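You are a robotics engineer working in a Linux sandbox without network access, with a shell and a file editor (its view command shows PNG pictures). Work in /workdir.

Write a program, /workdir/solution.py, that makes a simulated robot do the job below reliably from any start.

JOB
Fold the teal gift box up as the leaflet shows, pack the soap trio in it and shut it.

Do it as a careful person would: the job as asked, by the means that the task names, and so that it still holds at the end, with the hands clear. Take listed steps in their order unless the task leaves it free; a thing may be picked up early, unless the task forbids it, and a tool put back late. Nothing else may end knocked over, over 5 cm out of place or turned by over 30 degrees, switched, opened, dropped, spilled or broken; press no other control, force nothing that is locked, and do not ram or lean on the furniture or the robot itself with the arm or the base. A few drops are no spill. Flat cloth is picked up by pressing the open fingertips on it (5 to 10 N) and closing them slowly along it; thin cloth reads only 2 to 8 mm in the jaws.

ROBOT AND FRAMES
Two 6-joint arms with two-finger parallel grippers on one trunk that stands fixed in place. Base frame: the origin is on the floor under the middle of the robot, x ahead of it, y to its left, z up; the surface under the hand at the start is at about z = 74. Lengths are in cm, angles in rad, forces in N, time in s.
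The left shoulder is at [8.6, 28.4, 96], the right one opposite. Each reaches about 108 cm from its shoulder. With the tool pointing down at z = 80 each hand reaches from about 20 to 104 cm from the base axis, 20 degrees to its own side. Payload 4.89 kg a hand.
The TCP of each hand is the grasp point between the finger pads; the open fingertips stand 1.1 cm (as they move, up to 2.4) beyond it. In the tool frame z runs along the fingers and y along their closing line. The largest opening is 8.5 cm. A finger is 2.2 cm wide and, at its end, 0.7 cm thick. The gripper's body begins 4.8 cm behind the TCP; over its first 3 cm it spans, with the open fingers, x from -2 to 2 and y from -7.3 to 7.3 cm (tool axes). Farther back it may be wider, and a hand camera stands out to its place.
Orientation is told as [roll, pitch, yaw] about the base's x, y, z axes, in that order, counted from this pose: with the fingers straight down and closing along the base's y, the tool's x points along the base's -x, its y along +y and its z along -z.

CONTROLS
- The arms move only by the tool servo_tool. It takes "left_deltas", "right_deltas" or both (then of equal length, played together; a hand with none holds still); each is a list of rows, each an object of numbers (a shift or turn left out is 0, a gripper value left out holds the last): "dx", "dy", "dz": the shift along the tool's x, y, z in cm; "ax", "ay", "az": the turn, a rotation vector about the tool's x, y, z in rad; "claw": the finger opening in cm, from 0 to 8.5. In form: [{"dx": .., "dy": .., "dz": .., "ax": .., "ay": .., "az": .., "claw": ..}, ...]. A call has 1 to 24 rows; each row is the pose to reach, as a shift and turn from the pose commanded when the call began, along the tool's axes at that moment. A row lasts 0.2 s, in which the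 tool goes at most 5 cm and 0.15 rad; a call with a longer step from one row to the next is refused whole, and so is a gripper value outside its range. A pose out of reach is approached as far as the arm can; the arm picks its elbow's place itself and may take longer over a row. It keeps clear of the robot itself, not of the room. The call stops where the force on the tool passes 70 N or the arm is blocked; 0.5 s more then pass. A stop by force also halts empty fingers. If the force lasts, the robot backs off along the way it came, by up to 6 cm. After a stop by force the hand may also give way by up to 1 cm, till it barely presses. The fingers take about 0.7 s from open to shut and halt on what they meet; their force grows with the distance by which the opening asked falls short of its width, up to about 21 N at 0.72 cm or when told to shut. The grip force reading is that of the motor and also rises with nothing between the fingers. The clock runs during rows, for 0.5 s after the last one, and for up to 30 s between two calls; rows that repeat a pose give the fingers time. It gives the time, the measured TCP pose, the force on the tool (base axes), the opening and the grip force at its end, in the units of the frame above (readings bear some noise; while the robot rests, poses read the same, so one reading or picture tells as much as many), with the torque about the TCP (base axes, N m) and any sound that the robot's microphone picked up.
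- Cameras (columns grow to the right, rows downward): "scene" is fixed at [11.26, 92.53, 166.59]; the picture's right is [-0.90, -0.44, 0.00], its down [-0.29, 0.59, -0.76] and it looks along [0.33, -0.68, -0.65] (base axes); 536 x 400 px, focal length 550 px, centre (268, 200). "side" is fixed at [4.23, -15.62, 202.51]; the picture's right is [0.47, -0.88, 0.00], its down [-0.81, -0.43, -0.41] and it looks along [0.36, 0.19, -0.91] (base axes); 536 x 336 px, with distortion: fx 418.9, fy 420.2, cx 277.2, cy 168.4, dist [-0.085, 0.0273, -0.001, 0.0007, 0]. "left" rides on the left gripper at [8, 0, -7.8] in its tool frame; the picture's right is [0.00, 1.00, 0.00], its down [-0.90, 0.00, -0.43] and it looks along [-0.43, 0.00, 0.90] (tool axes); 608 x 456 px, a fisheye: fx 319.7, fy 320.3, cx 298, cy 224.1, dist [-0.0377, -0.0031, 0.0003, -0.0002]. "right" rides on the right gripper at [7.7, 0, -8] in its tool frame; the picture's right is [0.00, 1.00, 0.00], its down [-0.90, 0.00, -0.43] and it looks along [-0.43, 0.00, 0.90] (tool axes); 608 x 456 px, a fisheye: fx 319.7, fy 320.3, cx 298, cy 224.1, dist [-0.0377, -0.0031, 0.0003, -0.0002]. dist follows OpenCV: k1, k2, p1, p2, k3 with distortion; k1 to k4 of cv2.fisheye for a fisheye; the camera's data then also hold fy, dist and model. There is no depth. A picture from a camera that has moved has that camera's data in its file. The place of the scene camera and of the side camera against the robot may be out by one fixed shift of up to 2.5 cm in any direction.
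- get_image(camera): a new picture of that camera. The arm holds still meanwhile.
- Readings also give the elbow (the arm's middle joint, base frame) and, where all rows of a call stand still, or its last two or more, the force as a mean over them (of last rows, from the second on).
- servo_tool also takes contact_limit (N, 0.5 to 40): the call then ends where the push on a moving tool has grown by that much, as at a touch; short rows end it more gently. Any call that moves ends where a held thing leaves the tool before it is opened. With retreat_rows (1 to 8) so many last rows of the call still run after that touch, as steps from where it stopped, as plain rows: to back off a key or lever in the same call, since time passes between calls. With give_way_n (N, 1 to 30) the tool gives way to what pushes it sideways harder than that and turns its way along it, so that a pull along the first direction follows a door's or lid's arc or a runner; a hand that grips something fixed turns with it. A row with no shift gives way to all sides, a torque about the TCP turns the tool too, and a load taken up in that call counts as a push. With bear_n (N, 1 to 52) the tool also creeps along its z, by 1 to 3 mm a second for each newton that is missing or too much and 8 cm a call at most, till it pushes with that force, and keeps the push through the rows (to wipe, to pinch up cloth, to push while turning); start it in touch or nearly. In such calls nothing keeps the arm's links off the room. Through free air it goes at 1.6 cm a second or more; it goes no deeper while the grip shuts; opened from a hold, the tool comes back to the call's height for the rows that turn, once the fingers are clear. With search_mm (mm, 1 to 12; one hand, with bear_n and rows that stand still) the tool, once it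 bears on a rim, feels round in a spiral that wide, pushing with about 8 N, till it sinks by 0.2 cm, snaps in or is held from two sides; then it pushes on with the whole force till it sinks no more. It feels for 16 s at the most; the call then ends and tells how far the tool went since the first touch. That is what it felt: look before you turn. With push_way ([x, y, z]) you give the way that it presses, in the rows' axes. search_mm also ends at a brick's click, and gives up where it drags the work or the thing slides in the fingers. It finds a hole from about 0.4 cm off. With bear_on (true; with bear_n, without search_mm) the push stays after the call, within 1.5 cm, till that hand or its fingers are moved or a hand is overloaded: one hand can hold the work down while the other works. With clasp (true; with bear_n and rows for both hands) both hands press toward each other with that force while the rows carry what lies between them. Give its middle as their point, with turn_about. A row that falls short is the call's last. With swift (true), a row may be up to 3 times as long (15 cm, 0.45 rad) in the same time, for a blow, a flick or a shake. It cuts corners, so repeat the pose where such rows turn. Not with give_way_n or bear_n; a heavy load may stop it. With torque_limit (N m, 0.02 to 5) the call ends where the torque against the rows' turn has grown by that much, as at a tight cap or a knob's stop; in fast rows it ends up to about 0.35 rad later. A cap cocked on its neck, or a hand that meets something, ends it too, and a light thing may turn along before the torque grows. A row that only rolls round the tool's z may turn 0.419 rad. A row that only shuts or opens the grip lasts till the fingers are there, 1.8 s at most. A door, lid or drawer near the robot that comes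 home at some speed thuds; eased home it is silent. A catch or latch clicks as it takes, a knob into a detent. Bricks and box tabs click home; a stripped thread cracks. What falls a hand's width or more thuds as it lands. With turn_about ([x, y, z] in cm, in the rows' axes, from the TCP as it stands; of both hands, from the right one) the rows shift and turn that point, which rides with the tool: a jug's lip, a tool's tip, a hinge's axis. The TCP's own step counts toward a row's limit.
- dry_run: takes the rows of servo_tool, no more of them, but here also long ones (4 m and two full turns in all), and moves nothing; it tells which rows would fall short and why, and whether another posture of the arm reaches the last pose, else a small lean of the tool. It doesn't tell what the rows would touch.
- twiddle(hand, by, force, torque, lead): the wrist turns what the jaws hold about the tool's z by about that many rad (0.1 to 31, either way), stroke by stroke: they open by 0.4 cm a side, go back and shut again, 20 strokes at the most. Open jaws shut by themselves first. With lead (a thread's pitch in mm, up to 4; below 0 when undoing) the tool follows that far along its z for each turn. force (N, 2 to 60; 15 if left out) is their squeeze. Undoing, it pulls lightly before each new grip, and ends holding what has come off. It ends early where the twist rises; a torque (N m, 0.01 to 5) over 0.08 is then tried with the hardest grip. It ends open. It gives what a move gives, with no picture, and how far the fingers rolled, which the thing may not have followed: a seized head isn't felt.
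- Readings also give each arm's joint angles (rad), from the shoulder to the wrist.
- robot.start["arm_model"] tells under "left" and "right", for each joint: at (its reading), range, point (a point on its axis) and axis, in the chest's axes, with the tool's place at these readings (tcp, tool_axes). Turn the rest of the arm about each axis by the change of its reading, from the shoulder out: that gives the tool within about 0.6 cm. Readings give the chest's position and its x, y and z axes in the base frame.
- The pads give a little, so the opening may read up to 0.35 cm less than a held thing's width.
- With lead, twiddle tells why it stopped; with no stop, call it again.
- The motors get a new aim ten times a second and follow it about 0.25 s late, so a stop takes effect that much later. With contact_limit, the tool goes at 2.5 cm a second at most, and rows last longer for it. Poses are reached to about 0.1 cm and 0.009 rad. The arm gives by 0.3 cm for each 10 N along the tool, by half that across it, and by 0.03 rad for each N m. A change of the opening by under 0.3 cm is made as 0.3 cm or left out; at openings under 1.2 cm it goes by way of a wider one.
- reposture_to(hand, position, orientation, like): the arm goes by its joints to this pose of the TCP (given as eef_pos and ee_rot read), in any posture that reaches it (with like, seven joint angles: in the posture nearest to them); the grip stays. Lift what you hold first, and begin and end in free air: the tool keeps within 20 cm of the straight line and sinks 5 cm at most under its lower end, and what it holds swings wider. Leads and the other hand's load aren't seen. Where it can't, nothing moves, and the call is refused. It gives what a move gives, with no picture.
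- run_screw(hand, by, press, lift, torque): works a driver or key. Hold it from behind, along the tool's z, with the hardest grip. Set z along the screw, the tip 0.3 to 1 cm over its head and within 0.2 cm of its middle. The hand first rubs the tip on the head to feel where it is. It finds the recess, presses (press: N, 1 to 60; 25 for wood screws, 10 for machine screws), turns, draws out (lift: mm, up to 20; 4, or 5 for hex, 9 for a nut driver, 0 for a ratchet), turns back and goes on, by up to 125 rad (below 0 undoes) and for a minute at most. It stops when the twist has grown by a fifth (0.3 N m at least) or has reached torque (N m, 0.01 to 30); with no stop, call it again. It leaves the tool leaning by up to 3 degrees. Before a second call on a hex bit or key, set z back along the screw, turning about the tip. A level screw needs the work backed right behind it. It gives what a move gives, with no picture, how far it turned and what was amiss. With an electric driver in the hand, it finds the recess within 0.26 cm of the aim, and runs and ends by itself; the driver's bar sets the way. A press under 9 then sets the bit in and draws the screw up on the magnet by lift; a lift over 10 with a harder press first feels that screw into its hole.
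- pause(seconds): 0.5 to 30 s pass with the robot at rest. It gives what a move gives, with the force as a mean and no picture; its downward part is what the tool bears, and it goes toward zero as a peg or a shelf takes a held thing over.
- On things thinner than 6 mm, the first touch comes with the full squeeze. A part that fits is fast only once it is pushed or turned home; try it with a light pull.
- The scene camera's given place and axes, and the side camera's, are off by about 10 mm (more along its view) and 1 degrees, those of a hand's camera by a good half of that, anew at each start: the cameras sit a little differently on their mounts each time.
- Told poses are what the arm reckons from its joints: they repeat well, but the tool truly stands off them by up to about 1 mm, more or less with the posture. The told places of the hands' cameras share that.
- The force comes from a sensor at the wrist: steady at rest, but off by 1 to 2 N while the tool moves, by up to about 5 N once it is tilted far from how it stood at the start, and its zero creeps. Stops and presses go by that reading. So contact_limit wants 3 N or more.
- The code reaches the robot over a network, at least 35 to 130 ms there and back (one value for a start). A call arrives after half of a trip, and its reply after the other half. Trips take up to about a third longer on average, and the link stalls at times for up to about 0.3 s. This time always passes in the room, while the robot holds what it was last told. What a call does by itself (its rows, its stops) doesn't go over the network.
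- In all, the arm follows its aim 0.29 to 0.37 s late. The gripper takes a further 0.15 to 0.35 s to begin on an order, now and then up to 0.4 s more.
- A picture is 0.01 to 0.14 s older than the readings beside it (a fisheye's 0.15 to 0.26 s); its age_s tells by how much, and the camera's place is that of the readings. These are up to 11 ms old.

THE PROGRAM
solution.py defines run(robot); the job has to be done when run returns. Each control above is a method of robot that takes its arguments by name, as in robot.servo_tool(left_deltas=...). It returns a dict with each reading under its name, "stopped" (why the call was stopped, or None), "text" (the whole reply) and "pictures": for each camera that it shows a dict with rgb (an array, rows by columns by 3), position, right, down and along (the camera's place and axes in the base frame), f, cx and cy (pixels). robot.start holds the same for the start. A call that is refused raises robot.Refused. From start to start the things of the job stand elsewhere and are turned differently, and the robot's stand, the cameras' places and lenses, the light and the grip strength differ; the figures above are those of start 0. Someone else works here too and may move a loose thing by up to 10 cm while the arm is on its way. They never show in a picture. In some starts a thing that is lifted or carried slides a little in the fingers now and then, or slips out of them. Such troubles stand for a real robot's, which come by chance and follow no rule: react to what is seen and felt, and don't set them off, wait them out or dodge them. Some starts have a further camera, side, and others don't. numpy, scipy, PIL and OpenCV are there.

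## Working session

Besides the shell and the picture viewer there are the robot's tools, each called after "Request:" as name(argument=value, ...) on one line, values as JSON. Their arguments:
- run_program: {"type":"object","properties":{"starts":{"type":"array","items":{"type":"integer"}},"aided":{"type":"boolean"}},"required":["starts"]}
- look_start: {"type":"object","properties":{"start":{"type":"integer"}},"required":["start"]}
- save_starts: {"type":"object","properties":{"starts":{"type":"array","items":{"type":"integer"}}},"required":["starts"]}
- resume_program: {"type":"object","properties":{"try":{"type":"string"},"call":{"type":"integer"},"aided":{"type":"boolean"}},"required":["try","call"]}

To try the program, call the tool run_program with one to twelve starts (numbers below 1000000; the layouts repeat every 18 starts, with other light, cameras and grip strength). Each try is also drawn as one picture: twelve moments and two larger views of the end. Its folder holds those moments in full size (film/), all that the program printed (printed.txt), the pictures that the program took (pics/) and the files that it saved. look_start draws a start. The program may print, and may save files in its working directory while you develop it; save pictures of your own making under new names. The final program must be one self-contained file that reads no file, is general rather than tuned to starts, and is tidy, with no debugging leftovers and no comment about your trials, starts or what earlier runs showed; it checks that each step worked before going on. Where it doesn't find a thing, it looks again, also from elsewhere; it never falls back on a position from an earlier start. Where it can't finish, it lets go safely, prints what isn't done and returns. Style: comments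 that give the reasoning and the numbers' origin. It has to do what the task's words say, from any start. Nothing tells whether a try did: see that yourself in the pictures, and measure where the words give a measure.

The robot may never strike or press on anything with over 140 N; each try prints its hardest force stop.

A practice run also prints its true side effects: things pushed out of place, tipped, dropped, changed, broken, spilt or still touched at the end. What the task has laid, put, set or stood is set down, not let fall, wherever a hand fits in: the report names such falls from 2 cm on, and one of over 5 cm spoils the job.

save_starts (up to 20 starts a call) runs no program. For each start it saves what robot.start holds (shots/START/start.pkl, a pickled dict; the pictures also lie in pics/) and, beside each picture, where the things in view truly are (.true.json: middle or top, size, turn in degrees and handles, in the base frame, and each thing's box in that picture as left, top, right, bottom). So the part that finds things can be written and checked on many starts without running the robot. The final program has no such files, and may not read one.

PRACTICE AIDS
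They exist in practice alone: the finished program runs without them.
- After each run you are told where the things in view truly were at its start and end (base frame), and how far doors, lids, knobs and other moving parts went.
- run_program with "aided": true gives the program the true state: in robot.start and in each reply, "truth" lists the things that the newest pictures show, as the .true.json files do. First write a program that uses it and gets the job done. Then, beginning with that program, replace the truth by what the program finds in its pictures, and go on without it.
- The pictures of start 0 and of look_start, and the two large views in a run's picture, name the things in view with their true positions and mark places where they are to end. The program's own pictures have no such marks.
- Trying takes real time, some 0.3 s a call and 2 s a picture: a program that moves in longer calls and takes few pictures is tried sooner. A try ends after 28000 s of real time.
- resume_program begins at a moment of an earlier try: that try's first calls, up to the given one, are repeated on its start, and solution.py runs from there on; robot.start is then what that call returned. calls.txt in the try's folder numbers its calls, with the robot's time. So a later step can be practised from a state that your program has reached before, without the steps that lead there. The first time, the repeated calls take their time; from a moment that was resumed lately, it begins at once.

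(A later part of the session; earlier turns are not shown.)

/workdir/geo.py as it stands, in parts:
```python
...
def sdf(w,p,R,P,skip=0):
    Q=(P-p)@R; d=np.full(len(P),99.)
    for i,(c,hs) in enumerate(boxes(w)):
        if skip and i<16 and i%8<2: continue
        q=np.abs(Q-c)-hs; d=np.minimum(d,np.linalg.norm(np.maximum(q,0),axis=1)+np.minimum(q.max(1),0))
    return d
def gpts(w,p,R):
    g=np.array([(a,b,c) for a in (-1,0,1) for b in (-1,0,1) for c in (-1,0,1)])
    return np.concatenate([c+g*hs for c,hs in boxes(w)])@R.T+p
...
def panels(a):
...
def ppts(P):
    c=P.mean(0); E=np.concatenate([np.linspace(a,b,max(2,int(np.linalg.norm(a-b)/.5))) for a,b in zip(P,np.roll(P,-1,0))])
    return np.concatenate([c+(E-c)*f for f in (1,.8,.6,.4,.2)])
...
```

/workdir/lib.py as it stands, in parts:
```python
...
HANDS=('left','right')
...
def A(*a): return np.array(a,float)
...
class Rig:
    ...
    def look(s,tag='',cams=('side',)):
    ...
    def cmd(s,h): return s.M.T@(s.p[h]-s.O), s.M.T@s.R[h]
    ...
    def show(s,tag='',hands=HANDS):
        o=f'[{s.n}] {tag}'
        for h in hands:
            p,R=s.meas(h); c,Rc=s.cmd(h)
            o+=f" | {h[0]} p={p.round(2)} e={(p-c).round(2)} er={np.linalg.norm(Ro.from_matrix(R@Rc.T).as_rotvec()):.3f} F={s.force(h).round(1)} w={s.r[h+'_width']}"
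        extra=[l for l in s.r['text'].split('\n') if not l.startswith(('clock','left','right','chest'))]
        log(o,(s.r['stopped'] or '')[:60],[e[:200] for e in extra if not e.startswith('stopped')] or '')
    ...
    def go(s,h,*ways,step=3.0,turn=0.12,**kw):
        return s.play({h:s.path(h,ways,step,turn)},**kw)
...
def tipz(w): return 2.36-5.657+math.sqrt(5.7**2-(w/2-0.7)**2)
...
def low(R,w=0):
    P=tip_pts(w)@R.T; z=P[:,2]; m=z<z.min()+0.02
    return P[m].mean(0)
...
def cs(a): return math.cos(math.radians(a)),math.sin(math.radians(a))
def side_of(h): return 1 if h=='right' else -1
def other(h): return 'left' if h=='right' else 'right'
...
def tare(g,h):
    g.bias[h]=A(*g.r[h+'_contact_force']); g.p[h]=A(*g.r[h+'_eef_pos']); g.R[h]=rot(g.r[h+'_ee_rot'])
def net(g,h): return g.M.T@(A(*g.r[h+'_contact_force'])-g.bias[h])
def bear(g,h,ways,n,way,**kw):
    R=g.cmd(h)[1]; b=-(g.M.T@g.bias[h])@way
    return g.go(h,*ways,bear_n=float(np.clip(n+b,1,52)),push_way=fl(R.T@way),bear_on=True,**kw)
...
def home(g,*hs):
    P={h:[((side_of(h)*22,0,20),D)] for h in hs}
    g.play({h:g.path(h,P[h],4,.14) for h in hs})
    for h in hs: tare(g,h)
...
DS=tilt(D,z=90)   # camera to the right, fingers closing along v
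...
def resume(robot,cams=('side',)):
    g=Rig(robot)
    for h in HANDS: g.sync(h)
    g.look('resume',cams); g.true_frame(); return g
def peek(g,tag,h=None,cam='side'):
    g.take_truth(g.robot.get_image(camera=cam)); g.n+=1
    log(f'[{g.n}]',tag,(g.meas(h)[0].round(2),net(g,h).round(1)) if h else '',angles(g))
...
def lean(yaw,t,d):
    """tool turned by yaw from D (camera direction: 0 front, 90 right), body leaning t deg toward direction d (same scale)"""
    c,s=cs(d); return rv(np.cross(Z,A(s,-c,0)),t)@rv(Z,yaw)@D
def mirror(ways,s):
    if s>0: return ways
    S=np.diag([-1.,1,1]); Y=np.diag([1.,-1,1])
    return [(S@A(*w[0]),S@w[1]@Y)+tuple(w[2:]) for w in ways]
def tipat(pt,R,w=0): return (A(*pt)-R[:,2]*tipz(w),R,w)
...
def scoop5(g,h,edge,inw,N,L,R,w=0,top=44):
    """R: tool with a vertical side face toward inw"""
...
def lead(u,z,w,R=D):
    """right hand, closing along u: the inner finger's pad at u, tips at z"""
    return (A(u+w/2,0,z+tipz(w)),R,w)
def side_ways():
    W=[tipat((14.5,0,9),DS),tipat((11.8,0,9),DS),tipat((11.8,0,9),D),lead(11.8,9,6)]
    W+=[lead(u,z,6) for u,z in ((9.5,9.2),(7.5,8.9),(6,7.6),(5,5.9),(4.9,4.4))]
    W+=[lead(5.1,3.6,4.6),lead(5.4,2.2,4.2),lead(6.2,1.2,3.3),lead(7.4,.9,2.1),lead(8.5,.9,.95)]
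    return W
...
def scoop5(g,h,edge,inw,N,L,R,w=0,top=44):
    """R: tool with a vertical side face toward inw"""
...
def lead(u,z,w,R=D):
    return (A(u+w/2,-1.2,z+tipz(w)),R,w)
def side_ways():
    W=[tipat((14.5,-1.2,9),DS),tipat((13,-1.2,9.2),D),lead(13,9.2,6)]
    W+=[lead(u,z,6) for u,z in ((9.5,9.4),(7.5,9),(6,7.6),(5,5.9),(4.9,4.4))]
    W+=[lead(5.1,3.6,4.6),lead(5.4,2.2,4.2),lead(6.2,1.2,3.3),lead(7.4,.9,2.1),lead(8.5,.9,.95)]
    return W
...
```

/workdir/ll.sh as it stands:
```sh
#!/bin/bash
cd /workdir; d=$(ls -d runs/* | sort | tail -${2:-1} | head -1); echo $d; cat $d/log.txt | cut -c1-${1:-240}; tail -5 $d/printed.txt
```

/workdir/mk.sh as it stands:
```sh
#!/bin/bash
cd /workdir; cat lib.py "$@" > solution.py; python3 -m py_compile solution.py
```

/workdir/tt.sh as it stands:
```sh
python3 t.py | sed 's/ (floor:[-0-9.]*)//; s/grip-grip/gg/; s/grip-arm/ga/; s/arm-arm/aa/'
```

```bash
cd /workdir && cat > t.py <<'E'
from geo import *
from scipy.optimize import differential_evolution
ang=dict(F=90,B=89,LFe=89,RFe=89,LBe=89,RBe=89,Ro=90,Rt=90,Ri=90)
PN=panels(ang); Q=np.concatenate([ppts(P) for k,P in PN.items() if k not in('floor','Lo','Lt','Li','Lw','LFe','LBe')])
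Q=Q[Q[:,0]>-4]
W=[w for k,w in enumerate(mirror(side_ways(),-1)) if k in (11,12,13,14)]
G=[gpts(w[2],w[0],w[1]) for w in W]
def cost(x):
    R=lean(x[2],x[3],x[4]); p=A(x[0],x[1],.28)-low(R)
    a=sdf(0,p,R,Q).min()-.14
    gp=gpts(0,p,R)
    b=min(min(sdf(0,p,R,g).min(),sdf(w[2],w[0],w[1],gp).min()) for g,w in zip(G,W))
    return -min(a,b*.6),a,b
for yaw in ((-20,50),(50,110)):
    r=differential_evolution(lambda x:cost(x)[0],[(-2,6),(-3,2),yaw,(10,45),(40,120)],maxiter=25,popsize=8,seed=1,polish=False)
    print(r.x.round(1),cost(r.x))
E
time ./tt.sh
```

```text
[ 2.   0.6 48.4 32.2 54.3] (np.float64(-0.3155117800304599), np.float64(0.3155117800304599), np.float64(0.5824016086177517))
[ 5.7 -0.5 88.6 12.5 63.1] (np.float64(-0.5335691827720294), np.float64(0.5335691827720294), np.float64(1.0798768943862465))
real	0m25.087s
user	0m25.206s
sys	0m0.040s
```

```bash
cd /workdir && cat >> lib.py <<'E'
def heard(g): return [l for l in g.r['text'].split('\n') if l.startswith('heard')] or ''
def pinch_hold(g,h,n=30):
    s=side_of(h); f=lambda z,w,c=None:(A(s*8.975,-1.2,z+tipz(w)),D,w if c is None else c)
    g.go(h,f(9,3),f(1,3),step=3,turn=.14); tare(g,h)
    g.go(h,f(1,1,0),f(1,1,0),f(1,1,0)); g.show('pinch',[h])
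    bear(g,h,[f(.6,1,0)]*6,n,-Z); g.show('pinch hold',[h])
def side_ways():
    f=lambda u,z,R=DS:tipat((u+1.1,-1.2,z),R)
    W=[f(17.2,3.3),f(15.3,5.6),f(13,7.2),f(13,7.2,D)]
    W+=[lead(u,z,0) for u,z in ((11,7.3),(9.5,7.4),(7.5,7.2),(6.4,6.7),(5.8,6.4))]
    W+=[lead(5.6,6.4,2.5),lead(5.3,6.3,5),lead(5.1,5.2,5),lead(5.1,4.2,4.8)]
    W+=[lead(5.3,3,4.4),lead(5.9,2,3.7),lead(6.8,1.6,2.7),lead(7.8,1.6,1.7),lead(8.5,1.6,.95)[:2]+(0,)]
    W+=[lead(8.5,z,.95)[:2]+(0,) for z in (1.1,.6,.1)]
    return W
def do_side(g,h,cam=None):
    s=side_of(h); R=mirror([(Z,DS)],s)[0][1]; cam=cam or other(h)
    g.go(h,((s*24,0,14),R,0),step=4,turn=.14)
    e,E=scoop5(g,h,(s*20.42,-.3),-U*s,14,5.4,R); peek(g,'scooped',h,cam)
    for k,w in enumerate(mirror(side_ways(),s)):
        g.go(h,w,step=.8); peek(g,'side %d w=%s %s'%(k,g.r[h+'_width'],heard(g)),h,cam)
E
cat > e1.py <<'E'
def run(robot):
    g=resume(robot,('left','right','side'))
    pinch_hold(g,'right')
    do_side(g,'left','side')
    for h in HANDS:
        p,R=g.cmd(h); g.go(h,(p+.5*Z,R,3),(p+.5*Z,R,3),(p+8*Z,R))
    home(g,*HANDS); g.look('side',('left','right'))
E
./mk.sh e1.py; tail -3 runs/038_start1/calls.txt
```

```text
254 388.7 s servo_tool
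255 388.8 s get_image
256 388.9 s get_image
```

Request:
resume_program(try="038_start1", call=256, aided=true)

```text
start 1: the program ran to its end; ended at 449 s after 62 calls; force stops 0; side effects: none; picture: runs/039_start1/film.png
truly, at the start (base frame, cm): teal gift box middle [39.3, 22.1, 74.1], turned -88.0 degrees; soap trio middle [49.3, -8.7, 75.4], turned -147.0 degrees; teal gift box inside top [39.7, 22.1, 74.3], turned -88.0 degrees; teal gift box right lid wing middle [56.1, 12.5, 74.1], turned to 0.0 degrees (shut 90.0, open 0.0); teal gift box right back ear middle [47.8, 10.9, 74.1], turned to 0.0 degrees (shut 90.0, open 0.0); leaflet middle [81.5, 4.7, 87.3], turned -91.0 degrees; teal gift box left lid wing middle [55.5, 32.7, 74.1], turned to 0.0 degrees (shut 90.0, open 0.0); teal gift box left back ear middle [47.1, 33.8, 74.1], turned to 0.0 degrees (shut 90.0, open 0.0); teal gift box left inner wall middle [38.8, 40.0, 74.1], turned to 0.0 degrees (shut 90.0, open 0.0); teal gift box right inner wall middle [39.8, 4.2, 74.1], turned to 0.0 degrees (shut 90.0, open 0.0); teal gift box right wall top middle [39.7, 7.2, 74.1], turned to 0.0 degrees (shut 90.0, open 0.0); teal gift box left wall top middle [38.8, 37.1, 74.1], turned to 0.0 degrees (shut 90.0, open 0.0); teal gift box right outer wall middle [39.6, 10.1, 74.1], turned to -0.0 degrees (shut 90.0, open 0.0); teal gift box left outer wall middle [38.9, 34.1, 74.1], turned to -0.0 degrees (shut 90.0, open 0.0); teal gift box lid middle [55.7, 22.6, 74.1], turned to -0.0 degrees (shut 90.0, open 0.0); teal gift box back wall middle [47.6, 22.4, 74.1], turned to -0.0 degrees (shut 90.0, open 0.0)
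truly, at the end (base frame, cm): teal gift box middle [40.7, 4.0, 74.1], turned -87.0 degrees; soap trio middle [52.1, -31.1, 75.4], turned -90.0 degrees; teal gift box inside top [41.1, 4.1, 74.3], turned -87.0 degrees; teal gift box left lid wing middle [45.9, 14.5, 85.1], turned to 0.4 degrees (shut 90.0, open 0.0); teal gift box right lid wing middle [47.1, -5.7, 85.1], turned to 0.1 degrees (shut 90.0, open 0.0); teal gift box left wall top middle [40.0, 16.7, 78.7], turned to 30.9 degrees (shut 90.0, open 0.0); teal gift box left inner wall middle [40.1, 14.3, 79.9], turned to 76.0 degrees (shut 90.0, open 0.0); teal gift box right wall top middle [41.3, -5.0, 79.4], turned to 90.9 degrees (shut 90.0, open 0.0); teal gift box left outer wall middle [40.1, 15.0, 76.3], turned to 51.9 degrees (shut 90.0, open 0.0); teal gift box right outer wall middle [41.3, -5.3, 76.8], turned to 89.5 degrees (shut 90.0, open 0.0); teal gift box right inner wall middle [41.2, -4.6, 76.8], turned to 88.3 degrees (shut 90.0, open 0.0); teal gift box left back ear middle [43.4, 13.3, 76.7], turned to 88.5 degrees (shut 90.0, open 0.0); teal gift box right back ear middle [44.5, -4.8, 76.7], turned to 89.5 degrees (shut 90.0, open 0.0); teal gift box left front ear middle [37.0, 12.9, 76.7], turned to 88.8 degrees (shut 90.0, open 0.0); teal gift box tuck flap middle [46.6, 4.4, 92.7], turned to 0.8 degrees (shut 90.0, open 0.0); teal gift box lid middle [46.5, 4.4, 84.9], turned to 1.0 degrees (shut 90.0, open 0.0)
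truly, parts that move: teal gift box right lid wing turns from 90 (shut) to 0 (open) degrees: 0 at the start, 0 to 0.1 on the way, 0.1 at the end; teal gift box right back ear turns from 90 (shut) to 0 (open) degrees: 0 at the start, 0 to 90 on the way, 89.5 at the end; teal gift box left lid wing turns from 90 (shut) to 0 (open) degrees: 0 at the start, 0 to 0.4 on the way, 0.4 at the end; teal gift box left back ear turns from 90 (shut) to 0 (open) degrees: 0 at the start, 0 to 90.1 on the way, 88.5 at the end; teal gift box left inner wall turns from 90 (shut) to 0 (open) degrees: 0 at the start, 0 to 139.1 on the way, 76 at the end; teal gift box right inner wall turns from 90 (shut) to 0 (open) degrees: 0 at the start, 0 to 104.1 on the way, 88.3 at the end; teal gift box right wall top turns from 90 (shut) to 0 (open) degrees: 0 at the start, 0 to 92.3 on the way, 90.9 at the end; teal gift box left wall top turns from 90 (shut) to 0 (open) degrees: 0 at the start, -0.3 to 60.1 on the way, 30.9 at the end
```

```bash
cd /workdir && ./ll.sh 300 | sed 's/array//g'
```

```text
runs/039_start1
[3] LOOK resume: ([40.7, 3.8, 74.1], -87.0, 0) LFe=89 RFe=90 LBe=88 RBe=90 Lo=0 Lt=-0 Li=0 Ro=90 Rt=90 Ri=89 Lw=0 Rw=0 tuck=1
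[5] pinch | r p=[ 8.97 -1.16  3.46] e=[-0.01  0.04  0.06] er=0.005 F=[-0.2 -0.2  0.8] w=0.92  
[6] pinch hold | r p=[ 8.95 -1.15  3.44] e=[ 0.06 -0.1   0.92] er=0.008 F=[ 4.4 -7.  30.8] w=0.92  
   step -0.23 [-3.7 -2.6  5.9]
   step -0.05 [-10.   -2.5   7.2]
   step -0.03 [-14.4  -2.8   7.9]
   step -0.02 [-16.8  -1.2   7.5]
  scooped [1.82 0.04 3.91] [-9.1 -0.5  6.6] z 0.04
[15] scooped (([-19.73,  -0.19,   6.31]), ([-9.1, -0.5,  6.6])) F=90 B=88 LFe=89 RFe=90 LBe=88 RBe=90 Lt=10 Li=40 Ro=90 Rt=90 Ri=90
[17] side 0 w=0.0  (([-18.4 ,  -1.14,   5.6 ]), ([-1.5,  0.8, -0.2])) F=90 B=88 LFe=89 RFe=90 LBe=88 RBe=90 Lo=4 Lt=11 Li=53 Ro=90 Rt=90 Ri=90
[19] side 1 w=0.0  (([-16.46,  -1.09,   7.95]), ([-0.9, -0.6, -1.4])) F=90 LFe=89 RFe=90 LBe=88 RBe=90 Lo=21 Lt=12 Li=53 Ro=90 Rt=90 Ri=90
[21] side 2 w=0.0  (([-14.19,  -1.16,   9.58]), ([-1.8,  0.5,  0.3])) F=90 LFe=89 RFe=90 LBe=88 RBe=90 Lo=43 Lt=11 Li=50 Ro=90 Rt=90 Ri=90
[23] side 3 w=0.0  (([-14.14,  -1.08,   9.53]), ([-0.1, -0.6, -0.2])) F=90 LFe=89 RFe=90 LBe=88 RBe=90 Lo=46 Lt=8 Li=45 Ro=90 Rt=90 Ri=90
[25] side 4 w=0.0  (([-11.06,  -1.15,   9.71]), ([-1. ,  1. ,  1.1])) F=90 LFe=89 RFe=90 LBe=88 RBe=90 Lo=62 Lt=13 Li=58 Ro=90 Rt=91 Ri=90
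[27] side 5 w=0.0  (([-9.53, -1.13,  9.83]), ([-1.2, -0.6,  2.4])) F=90 LFe=89 RFe=90 LBe=88 RBe=90 Lo=75 Lt=12 Li=56 Ro=90 Rt=91 Ri=90
[29] side 6 w=0.0  (([-7.6 , -1.13,  9.61]), ([-2.4,  0. ,  0.9])) F=90 LFe=90 RFe=90 LBe=90 RBe=90 Lo=90 Lt=11 Li=53 Ro=90 Rt=91 Ri=90 lid=1
[31] side 7 w=0.0  (([-6.43, -1.1 ,  9.17]), ([-1.9, -0.5,  1.4])) F=90 LFe=90 RFe=90 LBe=90 RBe=90 Lo=90 Lt=16 Li=64 Ro=90 Rt=91 Ri=90 lid=1
[33] side 8 w=0.0  (([-5.84, -1.17,  8.83]), ([-1.2, -0. ,  1.3])) F=90 LFe=90 RFe=90 LBe=90 RBe=90 Lo=90 Lt=16 Li=71 Ro=90 Rt=91 Ri=90 lid=1
[35] side 9 w=2.52  (([-6.87, -1.09,  8.85]), ([1. , 0.9, 0.8])) F=90 LFe=89 RFe=90 LBe=89 RBe=90 Lo=86 Lt=14 Li=77 Ro=90 Rt=91 Ri=90 lid=1
[37] side 10 w=5.0  (([-7.82, -1.17,  8.48]), ([ 1.1, -1.4,  0.9])) F=90 LFe=89 RFe=90 LBe=89 RBe=90 Lo=86 Lt=13 Li=80 Ro=90 Rt=91 Ri=90
[39] side 11 w=5.0  (([-7.63, -1.11,  7.41]), ([0.7, 0.3, 1.6])) F=90 LFe=89 RFe=90 LBe=89 RBe=90 Lo=89 Lt=13 Li=90 Ro=90 Rt=91 Ri=90
[41] side 12 w=4.72  (([-7.57, -1.14,  6.39]), ([1.1, 0. , 1.5])) F=90 LFe=90 RFe=90 LBe=90 RBe=90 Lo=90 Lt=13 Li=102 Ro=90 Rt=91 Ri=90
[43] side 13 w=4.44  (([-7.49, -1.13,  5.25]), ([ 0.4, -0.3,  1.1])) F=90 B=88 LFe=90 RFe=90 LBe=90 RBe=90 Lo=90 Lt=13 Li=115 Ro=90 Rt=91 Ri=90
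[45] side 14 w=3.76  (([-7.78, -1.1 ,  4.29]), ([ 1.1, -0.7,  1.4])) F=90 B=88 LFe=89 RFe=90 LBe=89 RBe=90 Lo=88 Lt=12 Li=129 Ro=90 Rt=91 Ri=90
[47] side 15 w=2.68  (([-8.19, -1.1 ,  4.  ]), ([-1.4,  0.8,  2.4])) F=90 LFe=90 RFe=90 LBe=90 RBe=90 Lo=90 Lt=14 Li=139 Ro=90 Rt=91 Ri=90
[49] side 16 w=1.96  (([-8.56, -1.11,  4.02]), ([2.9, 0.2, 0.8])) F=90 LFe=90 RFe=90 LBe=90 RBe=90 Lo=90 Lt=31 Li=132 Ro=90 Rt=91 Ri=90
[51] side 17 w=1.0  (([-9.01, -1.14,  3.98]), ([ 0.6, -0.4, -0.4])) F=90 LFe=90 RFe=90 LBe=90 RBe=90 Lo=91 Lt=54 Li=124 Ro=90 Rt=91 Ri=90
[53] side 18 w=0.92  (([-9.04, -1.12,  3.96]), ([-2.9, -4.7, 13.6])) F=90 LFe=90 RFe=90 LBe=90 RBe=90 Lo=90 Lt=58 Li=122 Ro=90 Rt=91 Ri=90
[55] side 19 w=0.92  (([-9.05, -1.12,  3.94]), ([-4.9, -7.3, 27.6])) F=90 LFe=90 RFe=90 LBe=90 RBe=90 Lo=90 Lt=59 Li=120 Ro=90 Rt=91 Ri=90
[57] side 20 w=0.92  (([-9.09, -1.1 ,  3.73]), ([-6.2, -7.6, 34.7])) F=90 LFe=90 RFe=90 LBe=90 RBe=90 Lo=90 Lt=60 Li=120 Ro=90 Rt=91 Ri=90
[62] LOOK side: ([40.7, 4.0, 74.1], -87.0, 0) LFe=89 LBe=88 RBe=90 Lo=52 Lt=31 Li=76 Ro=90 Rt=91 Ri=88 lid=1 Lw=0 Rw=0 tuck=1
```

```bash
cd /workdir && cat >> lib.py <<'E'
def side_ways():
    f=lambda u,z,R=DS:tipat((u+1.1,-1.2,z),R)
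    W=[f(17.2,3.3),f(15.3,5.6),f(13,7.2),f(13,7,D)]
    W+=[lead(u,z,0) for u,z in ((11,6.7),(10.2,6.3),(9.7,6.0),(9.3,5.8),(8.9,5.5),(8.8,5.2),(8,5.6),(6.8,5.8),(5.8,6.2))]
    W+=[lead(5.3,6.3,5),lead(5.1,4.2,4.8)]
    W+=[lead(5.3,3,4.4),lead(5.9,2,3.7),lead(6.8,1.6,2.7),lead(7.8,1.6,1.7),lead(8.5,1.6,.95)[:2]+(0,)]
    return W
E
./mk.sh e1.py
```

```text
(no output)
```

Request:
resume_program(try="038_start1", call=256, aided=true)

```text
start 1: the program ran to its end; ended at 447 s after 59 calls; force stops 0; side effects: none; picture: runs/040_start1/film.png
truly, at the start (base frame, cm): teal gift box middle [39.3, 22.1, 74.1], turned -88.0 degrees; soap trio middle [49.3, -8.7, 75.4], turned -147.0 degrees; teal gift box inside top [39.7, 22.1, 74.3], turned -88.0 degrees; teal gift box right lid wing middle [56.1, 12.5, 74.1], turned to 0.0 degrees (shut 90.0, open 0.0); teal gift box right back ear middle [47.8, 10.9, 74.1], turned to 0.0 degrees (shut 90.0, open 0.0); leaflet middle [81.5, 4.7, 87.3], turned -91.0 degrees; teal gift box left lid wing middle [55.5, 32.7, 74.1], turned to 0.0 degrees (shut 90.0, open 0.0); teal gift box left back ear middle [47.1, 33.8, 74.1], turned to 0.0 degrees (shut 90.0, open 0.0); teal gift box left inner wall middle [38.8, 40.0, 74.1], turned to 0.0 degrees (shut 90.0, open 0.0); teal gift box right inner wall middle [39.8, 4.2, 74.1], turned to 0.0 degrees (shut 90.0, open 0.0); teal gift box right wall top middle [39.7, 7.2, 74.1], turned to 0.0 degrees (shut 90.0, open 0.0); teal gift box left wall top middle [38.8, 37.1, 74.1], turned to 0.0 degrees (shut 90.0, open 0.0); teal gift box right outer wall middle [39.6, 10.1, 74.1], turned to -0.0 degrees (shut 90.0, open 0.0); teal gift box left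 outer wall middle [38.9, 34.1, 74.1], turned to -0.0 degrees (shut 90.0, open 0.0); teal gift box lid middle [55.7, 22.6, 74.1], turned to -0.0 degrees (shut 90.0, open 0.0); teal gift box back wall middle [47.6, 22.4, 74.1], turned to -0.0 degrees (shut 90.0, open 0.0)
truly, at the end (base frame, cm): teal gift box middle [40.7, 4.2, 74.1], turned -87.0 degrees; soap trio middle [52.1, -31.1, 75.4], turned -90.0 degrees; teal gift box inside top [41.1, 4.2, 74.3], turned -87.0 degrees; teal gift box left lid wing middle [46.0, 14.6, 85.1], turned to 0.4 degrees (shut 90.0, open 0.0); teal gift box left inner wall middle [39.9, 18.6, 79.8], turned to 58.8 degrees (shut 90.0, open 0.0); teal gift box right lid wing middle [47.2, -5.6, 85.1], turned to 0.1 degrees (shut 90.0, open 0.0); teal gift box left wall top middle [39.9, 18.3, 77.0], turned to 0.3 degrees (shut 90.0, open 0.0); teal gift box right wall top middle [41.3, -4.9, 79.5], turned to 89.6 degrees (shut 90.0, open 0.0); teal gift box left outer wall middle [40.0, 15.8, 75.5], turned to 30.6 degrees (shut 90.0, open 0.0); teal gift box right outer wall middle [41.3, -5.2, 76.8], turned to 89.5 degrees (shut 90.0, open 0.0); teal gift box left back ear middle [43.4, 13.4, 76.7], turned to 88.4 degrees (shut 90.0, open 0.0); teal gift box left front ear middle [37.0, 13.0, 76.7], turned to 89.2 degrees (shut 90.0, open 0.0); teal gift box right inner wall middle [41.2, -4.5, 76.9], turned to 89.6 degrees (shut 90.0, open 0.0); teal gift box right back ear middle [44.5, -4.7, 76.7], turned to 89.5 degrees (shut 90.0, open 0.0); teal gift box tuck flap middle [46.7, 4.5, 92.7], turned to 0.8 degrees (shut 90.0, open 0.0); teal gift box lid middle [46.6, 4.5, 84.9], turned to 1.0 degrees (shut 90.0, open 0.0)
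truly, parts that move: teal gift box right lid wing turns from 90 (shut) to 0 (open) degrees: 0 at the start, 0 to 0.1 on the way, 0.1 at the end; teal gift box right back ear turns from 90 (shut) to 0 (open) degrees: 0 at the start, 0 to 89.8 on the way, 89.5 at the end; teal gift box left lid wing turns from 90 (shut) to 0 (open) degrees: 0 at the start, 0 to 0.4 on the way, 0.4 at the end; teal gift box left back ear turns from 90 (shut) to 0 (open) degrees: 0 at the start, 0 to 88.4 on the way, 88.4 at the end; teal gift box left inner wall turns from 90 (shut) to 0 (open) degrees: 0 at the start, 0 to 111.3 on the way, 58.8 at the end; teal gift box right inner wall turns from 90 (shut) to 0 (open) degrees: 0 at the start, 0 to 90.3 on the way, 89.6 at the end; teal gift box right wall top turns from 90 (shut) to 0 (open) degrees: 0 at the start, 0 to 91.1 on the way, 89.6 at the end; teal gift box left wall top turns from 90 (shut) to 0 (open) degrees: 0 at the start, -0.3 to 13.1 on the way, 0.3 at the end
```

```bash
cd /workdir && ./ll.sh 300 | sed 's/array//g; s/F=90 .*Be=[0-9]* //; s/Ro=90 Rt.*//'
```

```text
runs/040_start1
[3] LOOK resume: ([40.7, 3.8, 74.1], -87.0, 0) LFe=89 RFe=90 LBe=88 RBe=90 Lo=0 Lt=-0 Li=0 
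[5] pinch | r p=[ 8.94 -1.21  3.4 ] e=[-0.03 -0.01  0.  ] er=0.005 F=[ 0.4 -0.6  0.1] w=0.92  
[6] pinch hold | r p=[ 8.89 -1.2   3.32] e=[ 0.07 -0.11  0.93] er=0.004 F=[ 4.7 -7.6 31. ] w=0.92  
   step -0.16 [-2.7 -1.1  3.5]
   step -0.12 [-11.5   0.1   4.1]
   step -0.07 [-15.8  -0.2   3.9]
  scooped [ 1.8  -0.01  3.92] [-8.6 -0.3  6. ] z 0.02
[14] scooped (([-19.79,  -0.24,   6.32]), ([-8.6, -0.3,  6. ])) Lt=11 Li=39 
[16] side 0 w=0.0  (([-18.3 ,  -1.18,   5.66]), ([-1.6,  0.4,  1.1])) Lo=5 Lt=11 Li=54 
[18] side 1 w=0.0  (([-16.42,  -1.15,   7.99]), ([-1.2, -0.3, -0.6])) Lo=22 Lt=11 Li=53 
[20] side 2 w=0.0  (([-14.13,  -1.2 ,   9.6 ]), ([-1.7,  1.4,  0.9])) Lo=44 Lt=11 Li=51 
[22] side 3 w=0.0  (([-14.09,  -1.17,   9.42]), ([-1.3, -0.8,  0.4])) Lo=47 Lt=8 Li=46 
[24] side 4 w=0.0  (([-11.01,  -1.18,   9.18]), ([-1.8,  0.9,  3.5])) Lo=61 Lt=13 Li=69 
[26] side 5 w=0.0  (([-10.22,  -1.18,   8.74]), ([-1.4,  0.6,  3. ])) Lo=65 Lt=13 Li=84 
[28] side 6 w=0.0  (([-9.69, -1.16,  8.53]), ([-1.7,  0.1,  3.6])) Lo=69 Lt=13 Li=91 
[30] side 7 w=0.0  (([-9.31, -1.19,  8.38]), ([-1.6,  1.2,  4.7])) Lo=73 Lt=13 Li=96 
[32] side 8 w=0.0  (([-8.83, -1.18,  8.09]), ([-1.1,  0.3,  5.4])) Lo=78 Lt=13 Li=106 
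[34] side 9 w=0.0  (([-8.71, -1.16,  7.92]), ([-1.6, -0.4,  9.3])) Lo=78 Lt=13 Li=111 
[36] side 10 w=0.0  (([-7.96, -1.2 ,  8.07]), ([-0.5,  0.6,  1.8])) Lo=74 Lt=8 Li=106 
[38] side 11 w=0.0  (([-6.84, -1.21,  8.26]), ([-1. , -0.1,  0.9])) Lo=74 Lt=7 Li=102 
[40] side 12 w=0.0  (([-5.78, -1.22,  8.63]), ([-1.3, -0.5,  1.2])) Lo=72 Lt=7 Li=99 
[42] side 13 w=5.04  (([-7.82, -1.19,  8.45]), ([ 1.3, -0.2,  0.1])) Lo=30 Li=59 
[44] side 14 w=4.72  (([-7.5 , -1.23,  6.38]), ([0. , 0. , 0.9])) Lo=30 Li=59 
[46] side 15 w=4.44  (([-7.53, -1.15,  5.22]), ([-0.3, -0.2,  0.4])) Lo=30 Li=59 
[48] side 16 w=3.72  (([-7.73, -1.2 ,  4.3 ]), ([ 0.4, -0. ,  0.2])) Lo=30 Li=59 
[50] side 17 w=2.72  (([-8.11, -1.16,  4.02]), ([ 0.4, -0.5,  0.5])) Lo=30 Li=59 
[52] side 18 w=1.72  (([-8.58, -1.19,  4.05]), ([0.3, 0.1, 0.2])) Lo=30 Li=59 
[54] side 19 w=0.32  (([-9.05, -1.21,  4.07]), ([-2.3, -0.4,  0.3])) Lo=30 Li=59 
[59] LOOK side: ([40.7, 4.2, 74.1], -87.0, 0) LFe=89 LBe=88 RBe=90 Lo=31 Lt=0 Li=59 
```

```bash
cd /workdir && cat >> lib.py <<'E'
def side_ways():
    f=lambda u,z,R=DS:tipat((u+1.1,-2,z),R)
    W=[f(17.2,3.3),f(15.3,5.6),f(13,7.2),f(8,7.5),f(15.5,7.5),f(15.5,3.8),f(13.3,4),f(12.1,4.8),f(10.8,5.4),f(9.6,5.75),f(9.1,5.75),f(8.6,5.75),f(8,5.7),f(7,5.7),f(5.4,5.9)]
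    W+=[lead(6.2,6.1,0),lead(5.3,6.3,5.5),lead(5.1,4.2,5.3)]
    W+=[lead(5.3,3,4.4),lead(5.9,2,3.7),lead(6.8,1.6,2.7),lead(7.8,1.6,1.7),lead(8.5,1.6,.95)[:2]+(0,),lead(8.5,.8,.95)[:2]+(0,)]
    return W
E
./mk.sh e1.py
```

```text
(no output)
```

Request:
resume_program(try="038_start1", call=256, aided=true)

```text
start 1: the program ran to its end; ended at 456 s after 68 calls; force stops 5, the hardest at 82 N; side effects: none; picture: runs/041_start1/film.png
truly, at the start (base frame, cm): teal gift box middle [39.3, 22.1, 74.1], turned -88.0 degrees; soap trio middle [49.3, -8.7, 75.4], turned -147.0 degrees; teal gift box inside top [39.7, 22.1, 74.3], turned -88.0 degrees; teal gift box right lid wing middle [56.1, 12.5, 74.1], turned to 0.0 degrees (shut 90.0, open 0.0); teal gift box right back ear middle [47.8, 10.9, 74.1], turned to 0.0 degrees (shut 90.0, open 0.0); leaflet middle [81.5, 4.7, 87.3], turned -91.0 degrees; teal gift box left lid wing middle [55.5, 32.7, 74.1], turned to 0.0 degrees (shut 90.0, open 0.0); teal gift box left back ear middle [47.1, 33.8, 74.1], turned to 0.0 degrees (shut 90.0, open 0.0); teal gift box left inner wall middle [38.8, 40.0, 74.1], turned to 0.0 degrees (shut 90.0, open 0.0); teal gift box right inner wall middle [39.8, 4.2, 74.1], turned to 0.0 degrees (shut 90.0, open 0.0); teal gift box right wall top middle [39.7, 7.2, 74.1], turned to 0.0 degrees (shut 90.0, open 0.0); teal gift box left wall top middle [38.8, 37.1, 74.1], turned to 0.0 degrees (shut 90.0, open 0.0); teal gift box right outer wall middle [39.6, 10.1, 74.1], turned to -0.0 degrees (shut 90.0, open 0.0); teal gift box left outer wall middle [38.9, 34.1, 74.1], turned to -0.0 degrees (shut 90.0, open 0.0); teal gift box lid middle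 [55.7, 22.6, 74.1], turned to -0.0 degrees (shut 90.0, open 0.0); teal gift box back wall middle [47.6, 22.4, 74.1], turned to -0.0 degrees (shut 90.0, open 0.0)
truly, at the end (base frame, cm): teal gift box middle [41.0, 3.3, 74.1], turned -86.0 degrees; soap trio middle [52.1, -31.1, 75.4], turned -90.0 degrees; teal gift box inside top [41.4, 3.3, 74.3], turned -86.0 degrees; teal gift box left lid wing middle [45.8, 13.8, 85.1], turned to 0.4 degrees (shut 90.0, open 0.0); teal gift box right lid wing middle [47.2, -6.4, 85.1], turned to 0.1 degrees (shut 90.0, open 0.0); teal gift box left inner wall middle [40.0, 17.5, 79.3], turned to 74.9 degrees (shut 90.0, open 0.0); teal gift box right wall top middle [41.6, -5.7, 79.5], turned to 89.6 degrees (shut 90.0, open 0.0); teal gift box left wall top middle [40.0, 17.7, 76.6], turned to 1.3 degrees (shut 90.0, open 0.0); teal gift box tuck flap middle [46.3, 3.7, 92.7], turned to 0.8 degrees (shut 90.0, open 0.0); teal gift box right outer wall middle [41.6, -6.0, 76.8], turned to 89.5 degrees (shut 90.0, open 0.0); teal gift box right inner wall middle [41.6, -5.3, 76.9], turned to 89.6 degrees (shut 90.0, open 0.0); teal gift box left outer wall middle [40.1, 15.0, 75.3], turned to 25.1 degrees (shut 90.0, open 0.0); teal gift box left back ear middle [43.5, 12.8, 76.7], turned to 83.1 degrees (shut 90.0, open 0.0); teal gift box right back ear middle [44.7, -5.5, 76.7], turned to 89.5 degrees (shut 90.0, open 0.0); teal gift box left front ear middle [37.2, 12.1, 76.6], turned to 89.2 degrees (shut 90.0, open 0.0); teal gift box lid middle [46.5, 3.7, 84.9], turned to 1.1 degrees (shut 90.0, open 0.0)
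truly, parts that move: teal gift box right lid wing turns from 90 (shut) to 0 (open) degrees: 0 at the start, 0 to 0.1 on the way, 0.1 at the end; teal gift box right back ear turns from 90 (shut) to 0 (open) degrees: 0 at the start, 0 to 89.8 on the way, 89.5 at the end; teal gift box left lid wing turns from 90 (shut) to 0 (open) degrees: 0 at the start, 0 to 0.4 on the way, 0.4 at the end; teal gift box left back ear turns from 90 (shut) to 0 (open) degrees: 0 at the start, 0 to 93.2 on the way, 83.1 at the end; teal gift box left inner wall turns from 90 (shut) to 0 (open) degrees: 0 at the start, 0 to 137.5 on the way, 74.9 at the end; teal gift box right inner wall turns from 90 (shut) to 0 (open) degrees: 0 at the start, 0 to 90.2 on the way, 89.6 at the end; teal gift box right wall top turns from 90 (shut) to 0 (open) degrees: 0 at the start, 0 to 91.2 on the way, 89.6 at the end; teal gift box left wall top turns from 90 (shut) to 0 (open) degrees: 0 at the start, -0.3 to 12.6 on the way, 1.3 at the end
```

```bash
cd /workdir && ./ll.sh 300 | sed 's/array//g; s/F=90 .*Be=[0-9]* //; s/Ro=90 Rt.*//'
```

```text
runs/041_start1
[3] LOOK resume: ([40.7, 3.8, 74.1], -87.0, 0) LFe=89 RFe=90 LBe=88 RBe=90 Lo=0 Lt=-0 Li=0 
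[5] pinch | r p=[ 8.99 -1.21  3.4 ] e=[ 0.02 -0.01  0.  ] er=0.004 F=[0.  0.1 0.2] w=0.92  
[6] pinch hold | r p=[ 8.97 -1.19  3.38] e=[ 0.05 -0.09  0.9 ] er=0.005 F=[ 3.6 -6.1 30.2] w=0.92  
   step -0.13 [-0.5 -1.1  3. ]
   step -0.06 [-9.6  0.3  3.9]
   step -0.05 [-13.6  -1.    4.6]
   step -0.03 [-16.3   0.3   4.2]
  scooped [1.83 0.01 3.93] [-8.6 -0.4  7.5] z 0.04
[15] scooped (([-19.72,  -0.18,   6.33]), ([-8.6, -0.4,  7.5])) Lt=11 Li=40 
[17] side 0 w=0.0  (([-18.34,  -1.84,   5.71]), ([-2. ,  3.1,  1. ])) Lo=3 Lt=12 Li=54 
[19] side 1 w=0.0  (([-16.46,  -1.93,   7.93]), ([-1.3,  0.2, -0.6])) Lo=20 Lt=12 Li=54 
[21] side 2 w=0.0  (([-14.2 ,  -1.91,   9.6 ]), ([-1.5,  0.4,  0.9])) Lo=41 Lt=12 Li=52 
[23] side 3 w=0.0  (([-9.12, -1.95,  9.91]), ([-0.9,  0.8,  1.7])) Lo=76 Lt=12 Li=64 
[25] side 4 w=0.0  (([-16.61,  -1.9 ,   9.89]), ([ 1.3, -0.5,  0.5])) Lo=38 Lt=2 Li=35 
[27] side 5 w=0.0  (([-16.6 ,  -1.89,   6.24]), ([-0.7,  0.7,  2.1])) Lo=20 Lt=7 Li=58 
[29] side 6 w=0.0  (([-14.52,  -1.94,   6.45]), ([-3.7,  0.6,  3.4])) Lo=29 Lt=12 Li=105 
[31] side 7 w=0.0  (([-13.26,  -1.94,   7.24]), ([-2.9,  0.2,  4.1])) Lo=44 Lt=11 Li=112 
[33] side 8 w=0.0  (([-11.99,  -1.96,   7.81]), ([-0.8,  0.5,  3.3])) Lo=57 Lt=10 Li=110 
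[35] side 9 w=0.0  (([-10.74,  -1.98,   8.16]), ([-0.8, -1. ,  2.4])) Lo=63 Lt=8 Li=106 
[37] side 10 w=0.0  (([-10.27,  -1.88,   8.19]), ([-1.2, -0.5,  2.8])) Lo=66 Lt=8 Li=106 
[39] side 11 w=0.0  (([-9.82, -1.92,  8.34]), ([-2.2, -1.3,  5.9])) Lo=71 Lt=8 Li=102 
[41] side 12 w=0.0  (([-9.15, -1.85,  8.46]), ([-2.7, -1.5, 12. ])) Lo=78 Lt=8 Li=99 
[43] side 13 w=0.0  (([-8.12, -1.86,  8.51]), ([-0.3, -1.3, 13.8])) Lo=87 Lt=8 Li=99 
[45] side 14 w=0.0  (([-6.49, -1.93,  8.35]), ([-0.1, -0.4,  2.5])) Lo=90 Lt=7 Li=94 
[47] side 15 w=0.0  (([-6.22, -1.17,  8.46]), ([-0.2,  0.1,  1.1])) Lo=83 Lt=6 Li=93 
[49] side 16 w=5.52  (([-8.07, -1.14,  8.37]), ([0.8, 0.3, 1.3])) Lo=45 Lt=6 Li=94 
[51] side 17 w=5.45  (([-7.87, -1.12,  6.98]), ([-4.2, -3.4, 21.4])) Lo=41 Lt=8 Li=116 
[53] side 18 w=5.0  (([-7.99, -1.12,  6.96]), ([-17.4,  -8.5,  51. ])) Lo=41 Lt=8 Li=116 
[55] side 19 w=3.84  (([-8.1 , -1.01,  7.2 ]), ([-2.8, -2.1, 10.9])) Lo=43 Lt=9 Li=115 
[57] side 20 w=4.24  (([-8.48, -0.91,  6.95]), ([1.4, 0.4, 1.8])) Lo=34 Lt=7 Li=115 
[59] side 21 w=3.08  (([-8.86, -0.85,  7.08]), ([ 1.5, -0.3,  1.2])) Lo=34 Lt=7 Li=116 
[61] side 22 w=0.8  (([-9.41, -0.66,  7.18]), ([-3.6, -0.5,  4.6])) Lo=28 Lt=8 Li=119 
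[63] side 23 w=0.0  (([-9.23, -0.62,  6.02]), ([1.9, 3.9, 7.9])) F=91 LFe=87 RFe=90 LBe=83 RBe=90 Lo=14 Lt=7 Li=137 
[68] LOOK side: ([41.0, 3.3, 74.1], -86.0, 0) LFe=89 LBe=83 RBe=90 Lo=25 Lt=1 Li=75 
```

```bash
cd /workdir && cat >> lib.py <<'E'
def side_ways():
    f=lambda u,z,R=DS:tipat((u+1.1,-2,z),R)
    def arc(t,a=5.84,b=1.4):
        c,s=cs(t); return f(9.32+a*c-b*s,.14+a*s+b*c)
    W=[f(17.2,2.6),f(16,1.6),f(15.1,1.5)]+[arc(t) for t in (12,25,40,55,70,80,90)]
    W+=[f(7.6,5.6),f(7.3,5.3),f(7.1,5.0),f(7,5.5),f(6.2,5),f(5.8,3.5),f(5.8,8),f(13,9)]
    W+=[lead(10.5,9,5),lead(9.8,6.5,5),lead(9,4.6,5),lead(7.8,4.4,4),lead(6.2,4.2,3.4),lead(6.2,2.6,3.4),lead(6.8,1.6,2.7),lead(7.8,1.3,1.7),lead(8.35,1.3,1.15),lead(8.35,.6,1.15)]
    return W
def do_side(g,h,cam=None):
    s=side_of(h); R=mirror([(Z,DS)],s)[0][1]; cam=cam or other(h)
    g.go(h,((s*24,0,14),R,0),step=4,turn=.14)
    e,E=scoop5(g,h,(s*20.42,-2),-U*s,14,5.4,R); peek(g,'scooped',h,cam)
    for k,w in enumerate(mirror(side_ways(),s)):
        g.go(h,w,step=.8); peek(g,'side %d w=%s %s'%(k,g.r[h+'_width'],heard(g)),h,cam)
        if np.linalg.norm(net(g,h))>35: break
E
./mk.sh e1.py
```

```text
(no output)
```

Request:
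resume_program(try="038_start1", call=256, aided=true)

```text
start 1: the program ran to its end; ended at 451 s after 67 calls; force stops 0; side effects: none; picture: runs/042_start1/film.png
truly, at the start (base frame, cm): teal gift box middle [39.3, 22.1, 74.1], turned -88.0 degrees; soap trio middle [49.3, -8.7, 75.4], turned -147.0 degrees; teal gift box inside top [39.7, 22.1, 74.3], turned -88.0 degrees; teal gift box right lid wing middle [56.1, 12.5, 74.1], turned to 0.0 degrees (shut 90.0, open 0.0); teal gift box right back ear middle [47.8, 10.9, 74.1], turned to 0.0 degrees (shut 90.0, open 0.0); leaflet middle [81.5, 4.7, 87.3], turned -91.0 degrees; teal gift box left lid wing middle [55.5, 32.7, 74.1], turned to 0.0 degrees (shut 90.0, open 0.0); teal gift box left back ear middle [47.1, 33.8, 74.1], turned to 0.0 degrees (shut 90.0, open 0.0); teal gift box left inner wall middle [38.8, 40.0, 74.1], turned to 0.0 degrees (shut 90.0, open 0.0); teal gift box right inner wall middle [39.8, 4.2, 74.1], turned to 0.0 degrees (shut 90.0, open 0.0); teal gift box right wall top middle [39.7, 7.2, 74.1], turned to 0.0 degrees (shut 90.0, open 0.0); teal gift box left wall top middle [38.8, 37.1, 74.1], turned to 0.0 degrees (shut 90.0, open 0.0); teal gift box right outer wall middle [39.6, 10.1, 74.1], turned to -0.0 degrees (shut 90.0, open 0.0); teal gift box left outer wall middle [38.9, 34.1, 74.1], turned to -0.0 degrees (shut 90.0, open 0.0); teal gift box lid middle [55.7, 22.6, 74.1], turned to -0.0 degrees (shut 90.0, open 0.0); teal gift box back wall middle [47.6, 22.4, 74.1], turned to -0.0 degrees (shut 90.0, open 0.0)
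truly, at the end (base frame, cm): teal gift box middle [40.8, 3.9, 74.1], turned -87.0 degrees; soap trio middle [52.1, -31.1, 75.4], turned -90.0 degrees; teal gift box inside top [41.2, 4.0, 74.3], turned -87.0 degrees; teal gift box left lid wing middle [46.0, 14.4, 85.1], turned to 0.4 degrees (shut 90.0, open 0.0); teal gift box right lid wing middle [47.2, -5.8, 85.1], turned to 0.1 degrees (shut 90.0, open 0.0); teal gift box left inner wall middle [40.2, 14.6, 80.8], turned to 2.6 degrees (shut 90.0, open 0.0); teal gift box left wall top middle [40.1, 16.4, 78.5], turned to 76.2 degrees (shut 90.0, open 0.0); teal gift box right wall top middle [41.3, -5.1, 79.5], turned to 89.6 degrees (shut 90.0, open 0.0); teal gift box left outer wall middle [40.1, 15.0, 76.2], turned to 50.3 degrees (shut 90.0, open 0.0); teal gift box right outer wall middle [41.3, -5.4, 76.8], turned to 89.4 degrees (shut 90.0, open 0.0); teal gift box right inner wall middle [41.3, -4.7, 76.9], turned to 89.7 degrees (shut 90.0, open 0.0); teal gift box right front ear middle [38.1, -5.2, 76.7], turned to 89.5 degrees (shut 90.0, open 0.0); teal gift box right back ear middle [44.6, -4.9, 76.7], turned to 89.5 degrees (shut 90.0, open 0.0); teal gift box left back ear middle [43.5, 13.0, 76.7], turned to 91.4 degrees (shut 90.0, open 0.0); teal gift box left front ear middle [37.0, 12.5, 76.7], turned to 94.5 degrees (shut 90.0, open 0.0); teal gift box tuck flap middle [46.7, 4.3, 92.7], turned to 0.8 degrees (shut 90.0, open 0.0)
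truly, parts that move: teal gift box right lid wing turns from 90 (shut) to 0 (open) degrees: 0 at the start, 0 to 0.1 on the way, 0.1 at the end; teal gift box right back ear turns from 90 (shut) to 0 (open) degrees: 0 at the start, 0 to 89.8 on the way, 89.5 at the end; teal gift box left lid wing turns from 90 (shut) to 0 (open) degrees: 0 at the start, 0 to 0.4 on the way, 0.4 at the end; teal gift box left back ear turns from 90 (shut) to 0 (open) degrees: 0 at the start, 0 to 152.2 on the way, 91.4 at the end; teal gift box left inner wall turns from 90 (shut) to 0 (open) degrees: 0 at the start, -52.2 to 91.7 on the way, 2.6 at the end; teal gift box right inner wall turns from 90 (shut) to 0 (open) degrees: 0 at the start, 0 to 90.2 on the way, 89.7 at the end; teal gift box right wall top turns from 90 (shut) to 0 (open) degrees: 0 at the start, 0 to 90.9 on the way, 89.6 at the end; teal gift box left wall top turns from 90 (shut) to 0 (open) degrees: 0 at the start, -0.3 to 143.1 on the way, 76.2 at the end
```

```bash
cd /workdir && ./ll.sh 300 | sed 's/array//g; s/F=90 .*Be=[0-9]* //; s/Ro=90 Rt.*//'
```

```text
runs/042_start1
[3] LOOK resume: ([40.7, 3.8, 74.1], -87.0, 0) LFe=89 RFe=90 LBe=88 RBe=90 Lo=0 Lt=-0 Li=0 
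[5] pinch | r p=[ 8.99 -1.21  3.4 ] e=[ 0.02 -0.01  0.  ] er=0.004 F=[0.  0.  0.2] w=0.92  
[6] pinch hold | r p=[ 8.97 -1.19  3.38] e=[ 0.05 -0.09  0.9 ] er=0.005 F=[ 3.6 -6.1 30.2] w=0.92  
   step -0.34 [-9.5 -2.2  3.9]
   step -0.32 [-14.9  -4.2   8.3]
   step -0.31 [-16.7  -1.8   6.2]
  scooped [1.78 0.05 3.95] [-10.2   0.    7.2] z 0.03
[14] scooped (([-20.05,  -1.86,   6.37]), ([-10.2,   0. ,   7.2])) Lt=10 Li=38 
[16] side 0 w=0.0  (([-18.31,  -1.89,   5.01]), ([-1.5,  0.5,  0.5])) Lo=6 Lt=13 Li=52 
[18] side 1 w=0.0  (([-17.09,  -1.89,   4.15]), ([-1.6, -0.4,  5. ])) Lt=8 Li=76 
[20] side 2 w=0.0  (([-16.52,  -1.88,   4.15]), ([-11.7,  -0.3,   9.3])) Lt=4 Li=88 
[22] side 3 w=0.0  (([-15.92,  -1.92,   5.02]), ([-3.8,  1. ,  0.1])) Lo=10 Lt=9 Li=92 
[24] side 4 w=0.0  (([-15.22,  -1.9 ,   6.2 ]), ([-3.8,  0.8, -0.2])) Lo=24 Lt=10 Li=91 
[26] side 5 w=0.0  (([-14.01,  -1.92,   7.38]), ([-3.5,  0.8,  0.6])) Lo=39 Lt=11 Li=91 
[28] side 6 w=0.0  (([-12.66,  -1.92,   8.14]), ([-2.1, -0.5,  2.6])) Lo=54 Lt=10 Li=91 
[30] side 7 w=0.0  (([-11.08,  -1.91,   8.53]), ([-1.8,  0.4,  2.5])) Lo=69 Lt=10 Li=91 
[32] side 8 w=0.0  (([-10.04,  -1.93,   8.57]), ([-0.8,  0.2,  2.8])) Lo=79 Lt=10 Li=90 
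[34] side 9 w=0.0  (([-8.93, -1.92,  8.63]), ([-0.9, -1. ,  7.8])) Lo=90 Lt=9 Li=82 
[36] side 10 w=0.0  (([-8.7 , -1.92,  8.53]), ([-4.1, -3.5, 16.4])) Lo=90 Lt=24 Li=79 
[38] side 11 w=0.0  (([-8.31, -1.92,  8.22]), ([-1.1, -2.9, 15.5])) Lo=90 Lt=65 Li=52 
[40] side 12 w=0.0  (([-8.18, -1.9 ,  7.96]), ([-2.9, -2.4, 15.6])) Lo=90 Lt=89 Li=52 
[42] side 13 w=0.0  (([-8.07, -1.9 ,  8.06]), ([-2.5,  0.2,  5.7])) Lo=90 Lt=81 Li=52 
[44] side 14 w=0.0  (([-7.18, -1.83,  7.58]), ([0.9, 0.6, 5.3])) Lo=83 Lt=66 Li=63 
[46] side 15 w=0.0  (([-6.83, -1.93,  5.93]), ([2.7, 0.8, 2.4])) Lo=88 Lt=78 Li=83 
[48] side 16 w=0.0  (([-6.87, -1.95, 10.39]), ([ 0.5, -0. , -0.1])) Lo=50 Lt=47 Li=52 
[50] side 17 w=0.0  (([-14.08,  -1.92,  11.34]), ([ 1.2,  0.6, -0.2])) Lo=50 Lt=47 Li=52 
[52] side 18 w=5.04  (([-12.95,  -1.14,  11.07]), ([-0.4,  0. ,  0. ])) Lo=50 Lt=47 Li=52 
[54] side 19 w=5.04  (([-12.25,  -1.15,   8.64]), ([0.9, 0.2, 0.8])) Lo=50 Lt=51 Li=55 
[56] side 20 w=5.32  (([-11.27,  -1.12,   7.25]), ([ 5.2, -1.7, 14.1])) Lo=50 Lt=59 Li=62 
[58] side 21 w=4.4  (([-10.03,  -1.09,   7.05]), ([-10.1,  -2. ,  13.7])) Lo=50 Lt=83 Li=36 
[60] side 22 w=3.8  (([-8.17, -1.08,  7.45]), ([-12.6,  -4.8,  28.2])) Lo=72 Lt=120 Li=-21 
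[62] side 23 w=4.12  (([-8.02, -1.05,  7.22]), ([-11.3, -10.1,  62.1])) Lo=74 Lt=143 Li=-52 
[67] LOOK side: ([40.8, 3.9, 74.1], -87.0, 0) LFe=94 RFe=90 LBe=91 RBe=90 Lo=50 Lt=76 Li=3 Ro=89 Rt=90 Ri=90 Lw=0 Rw=0 tuck=1
```

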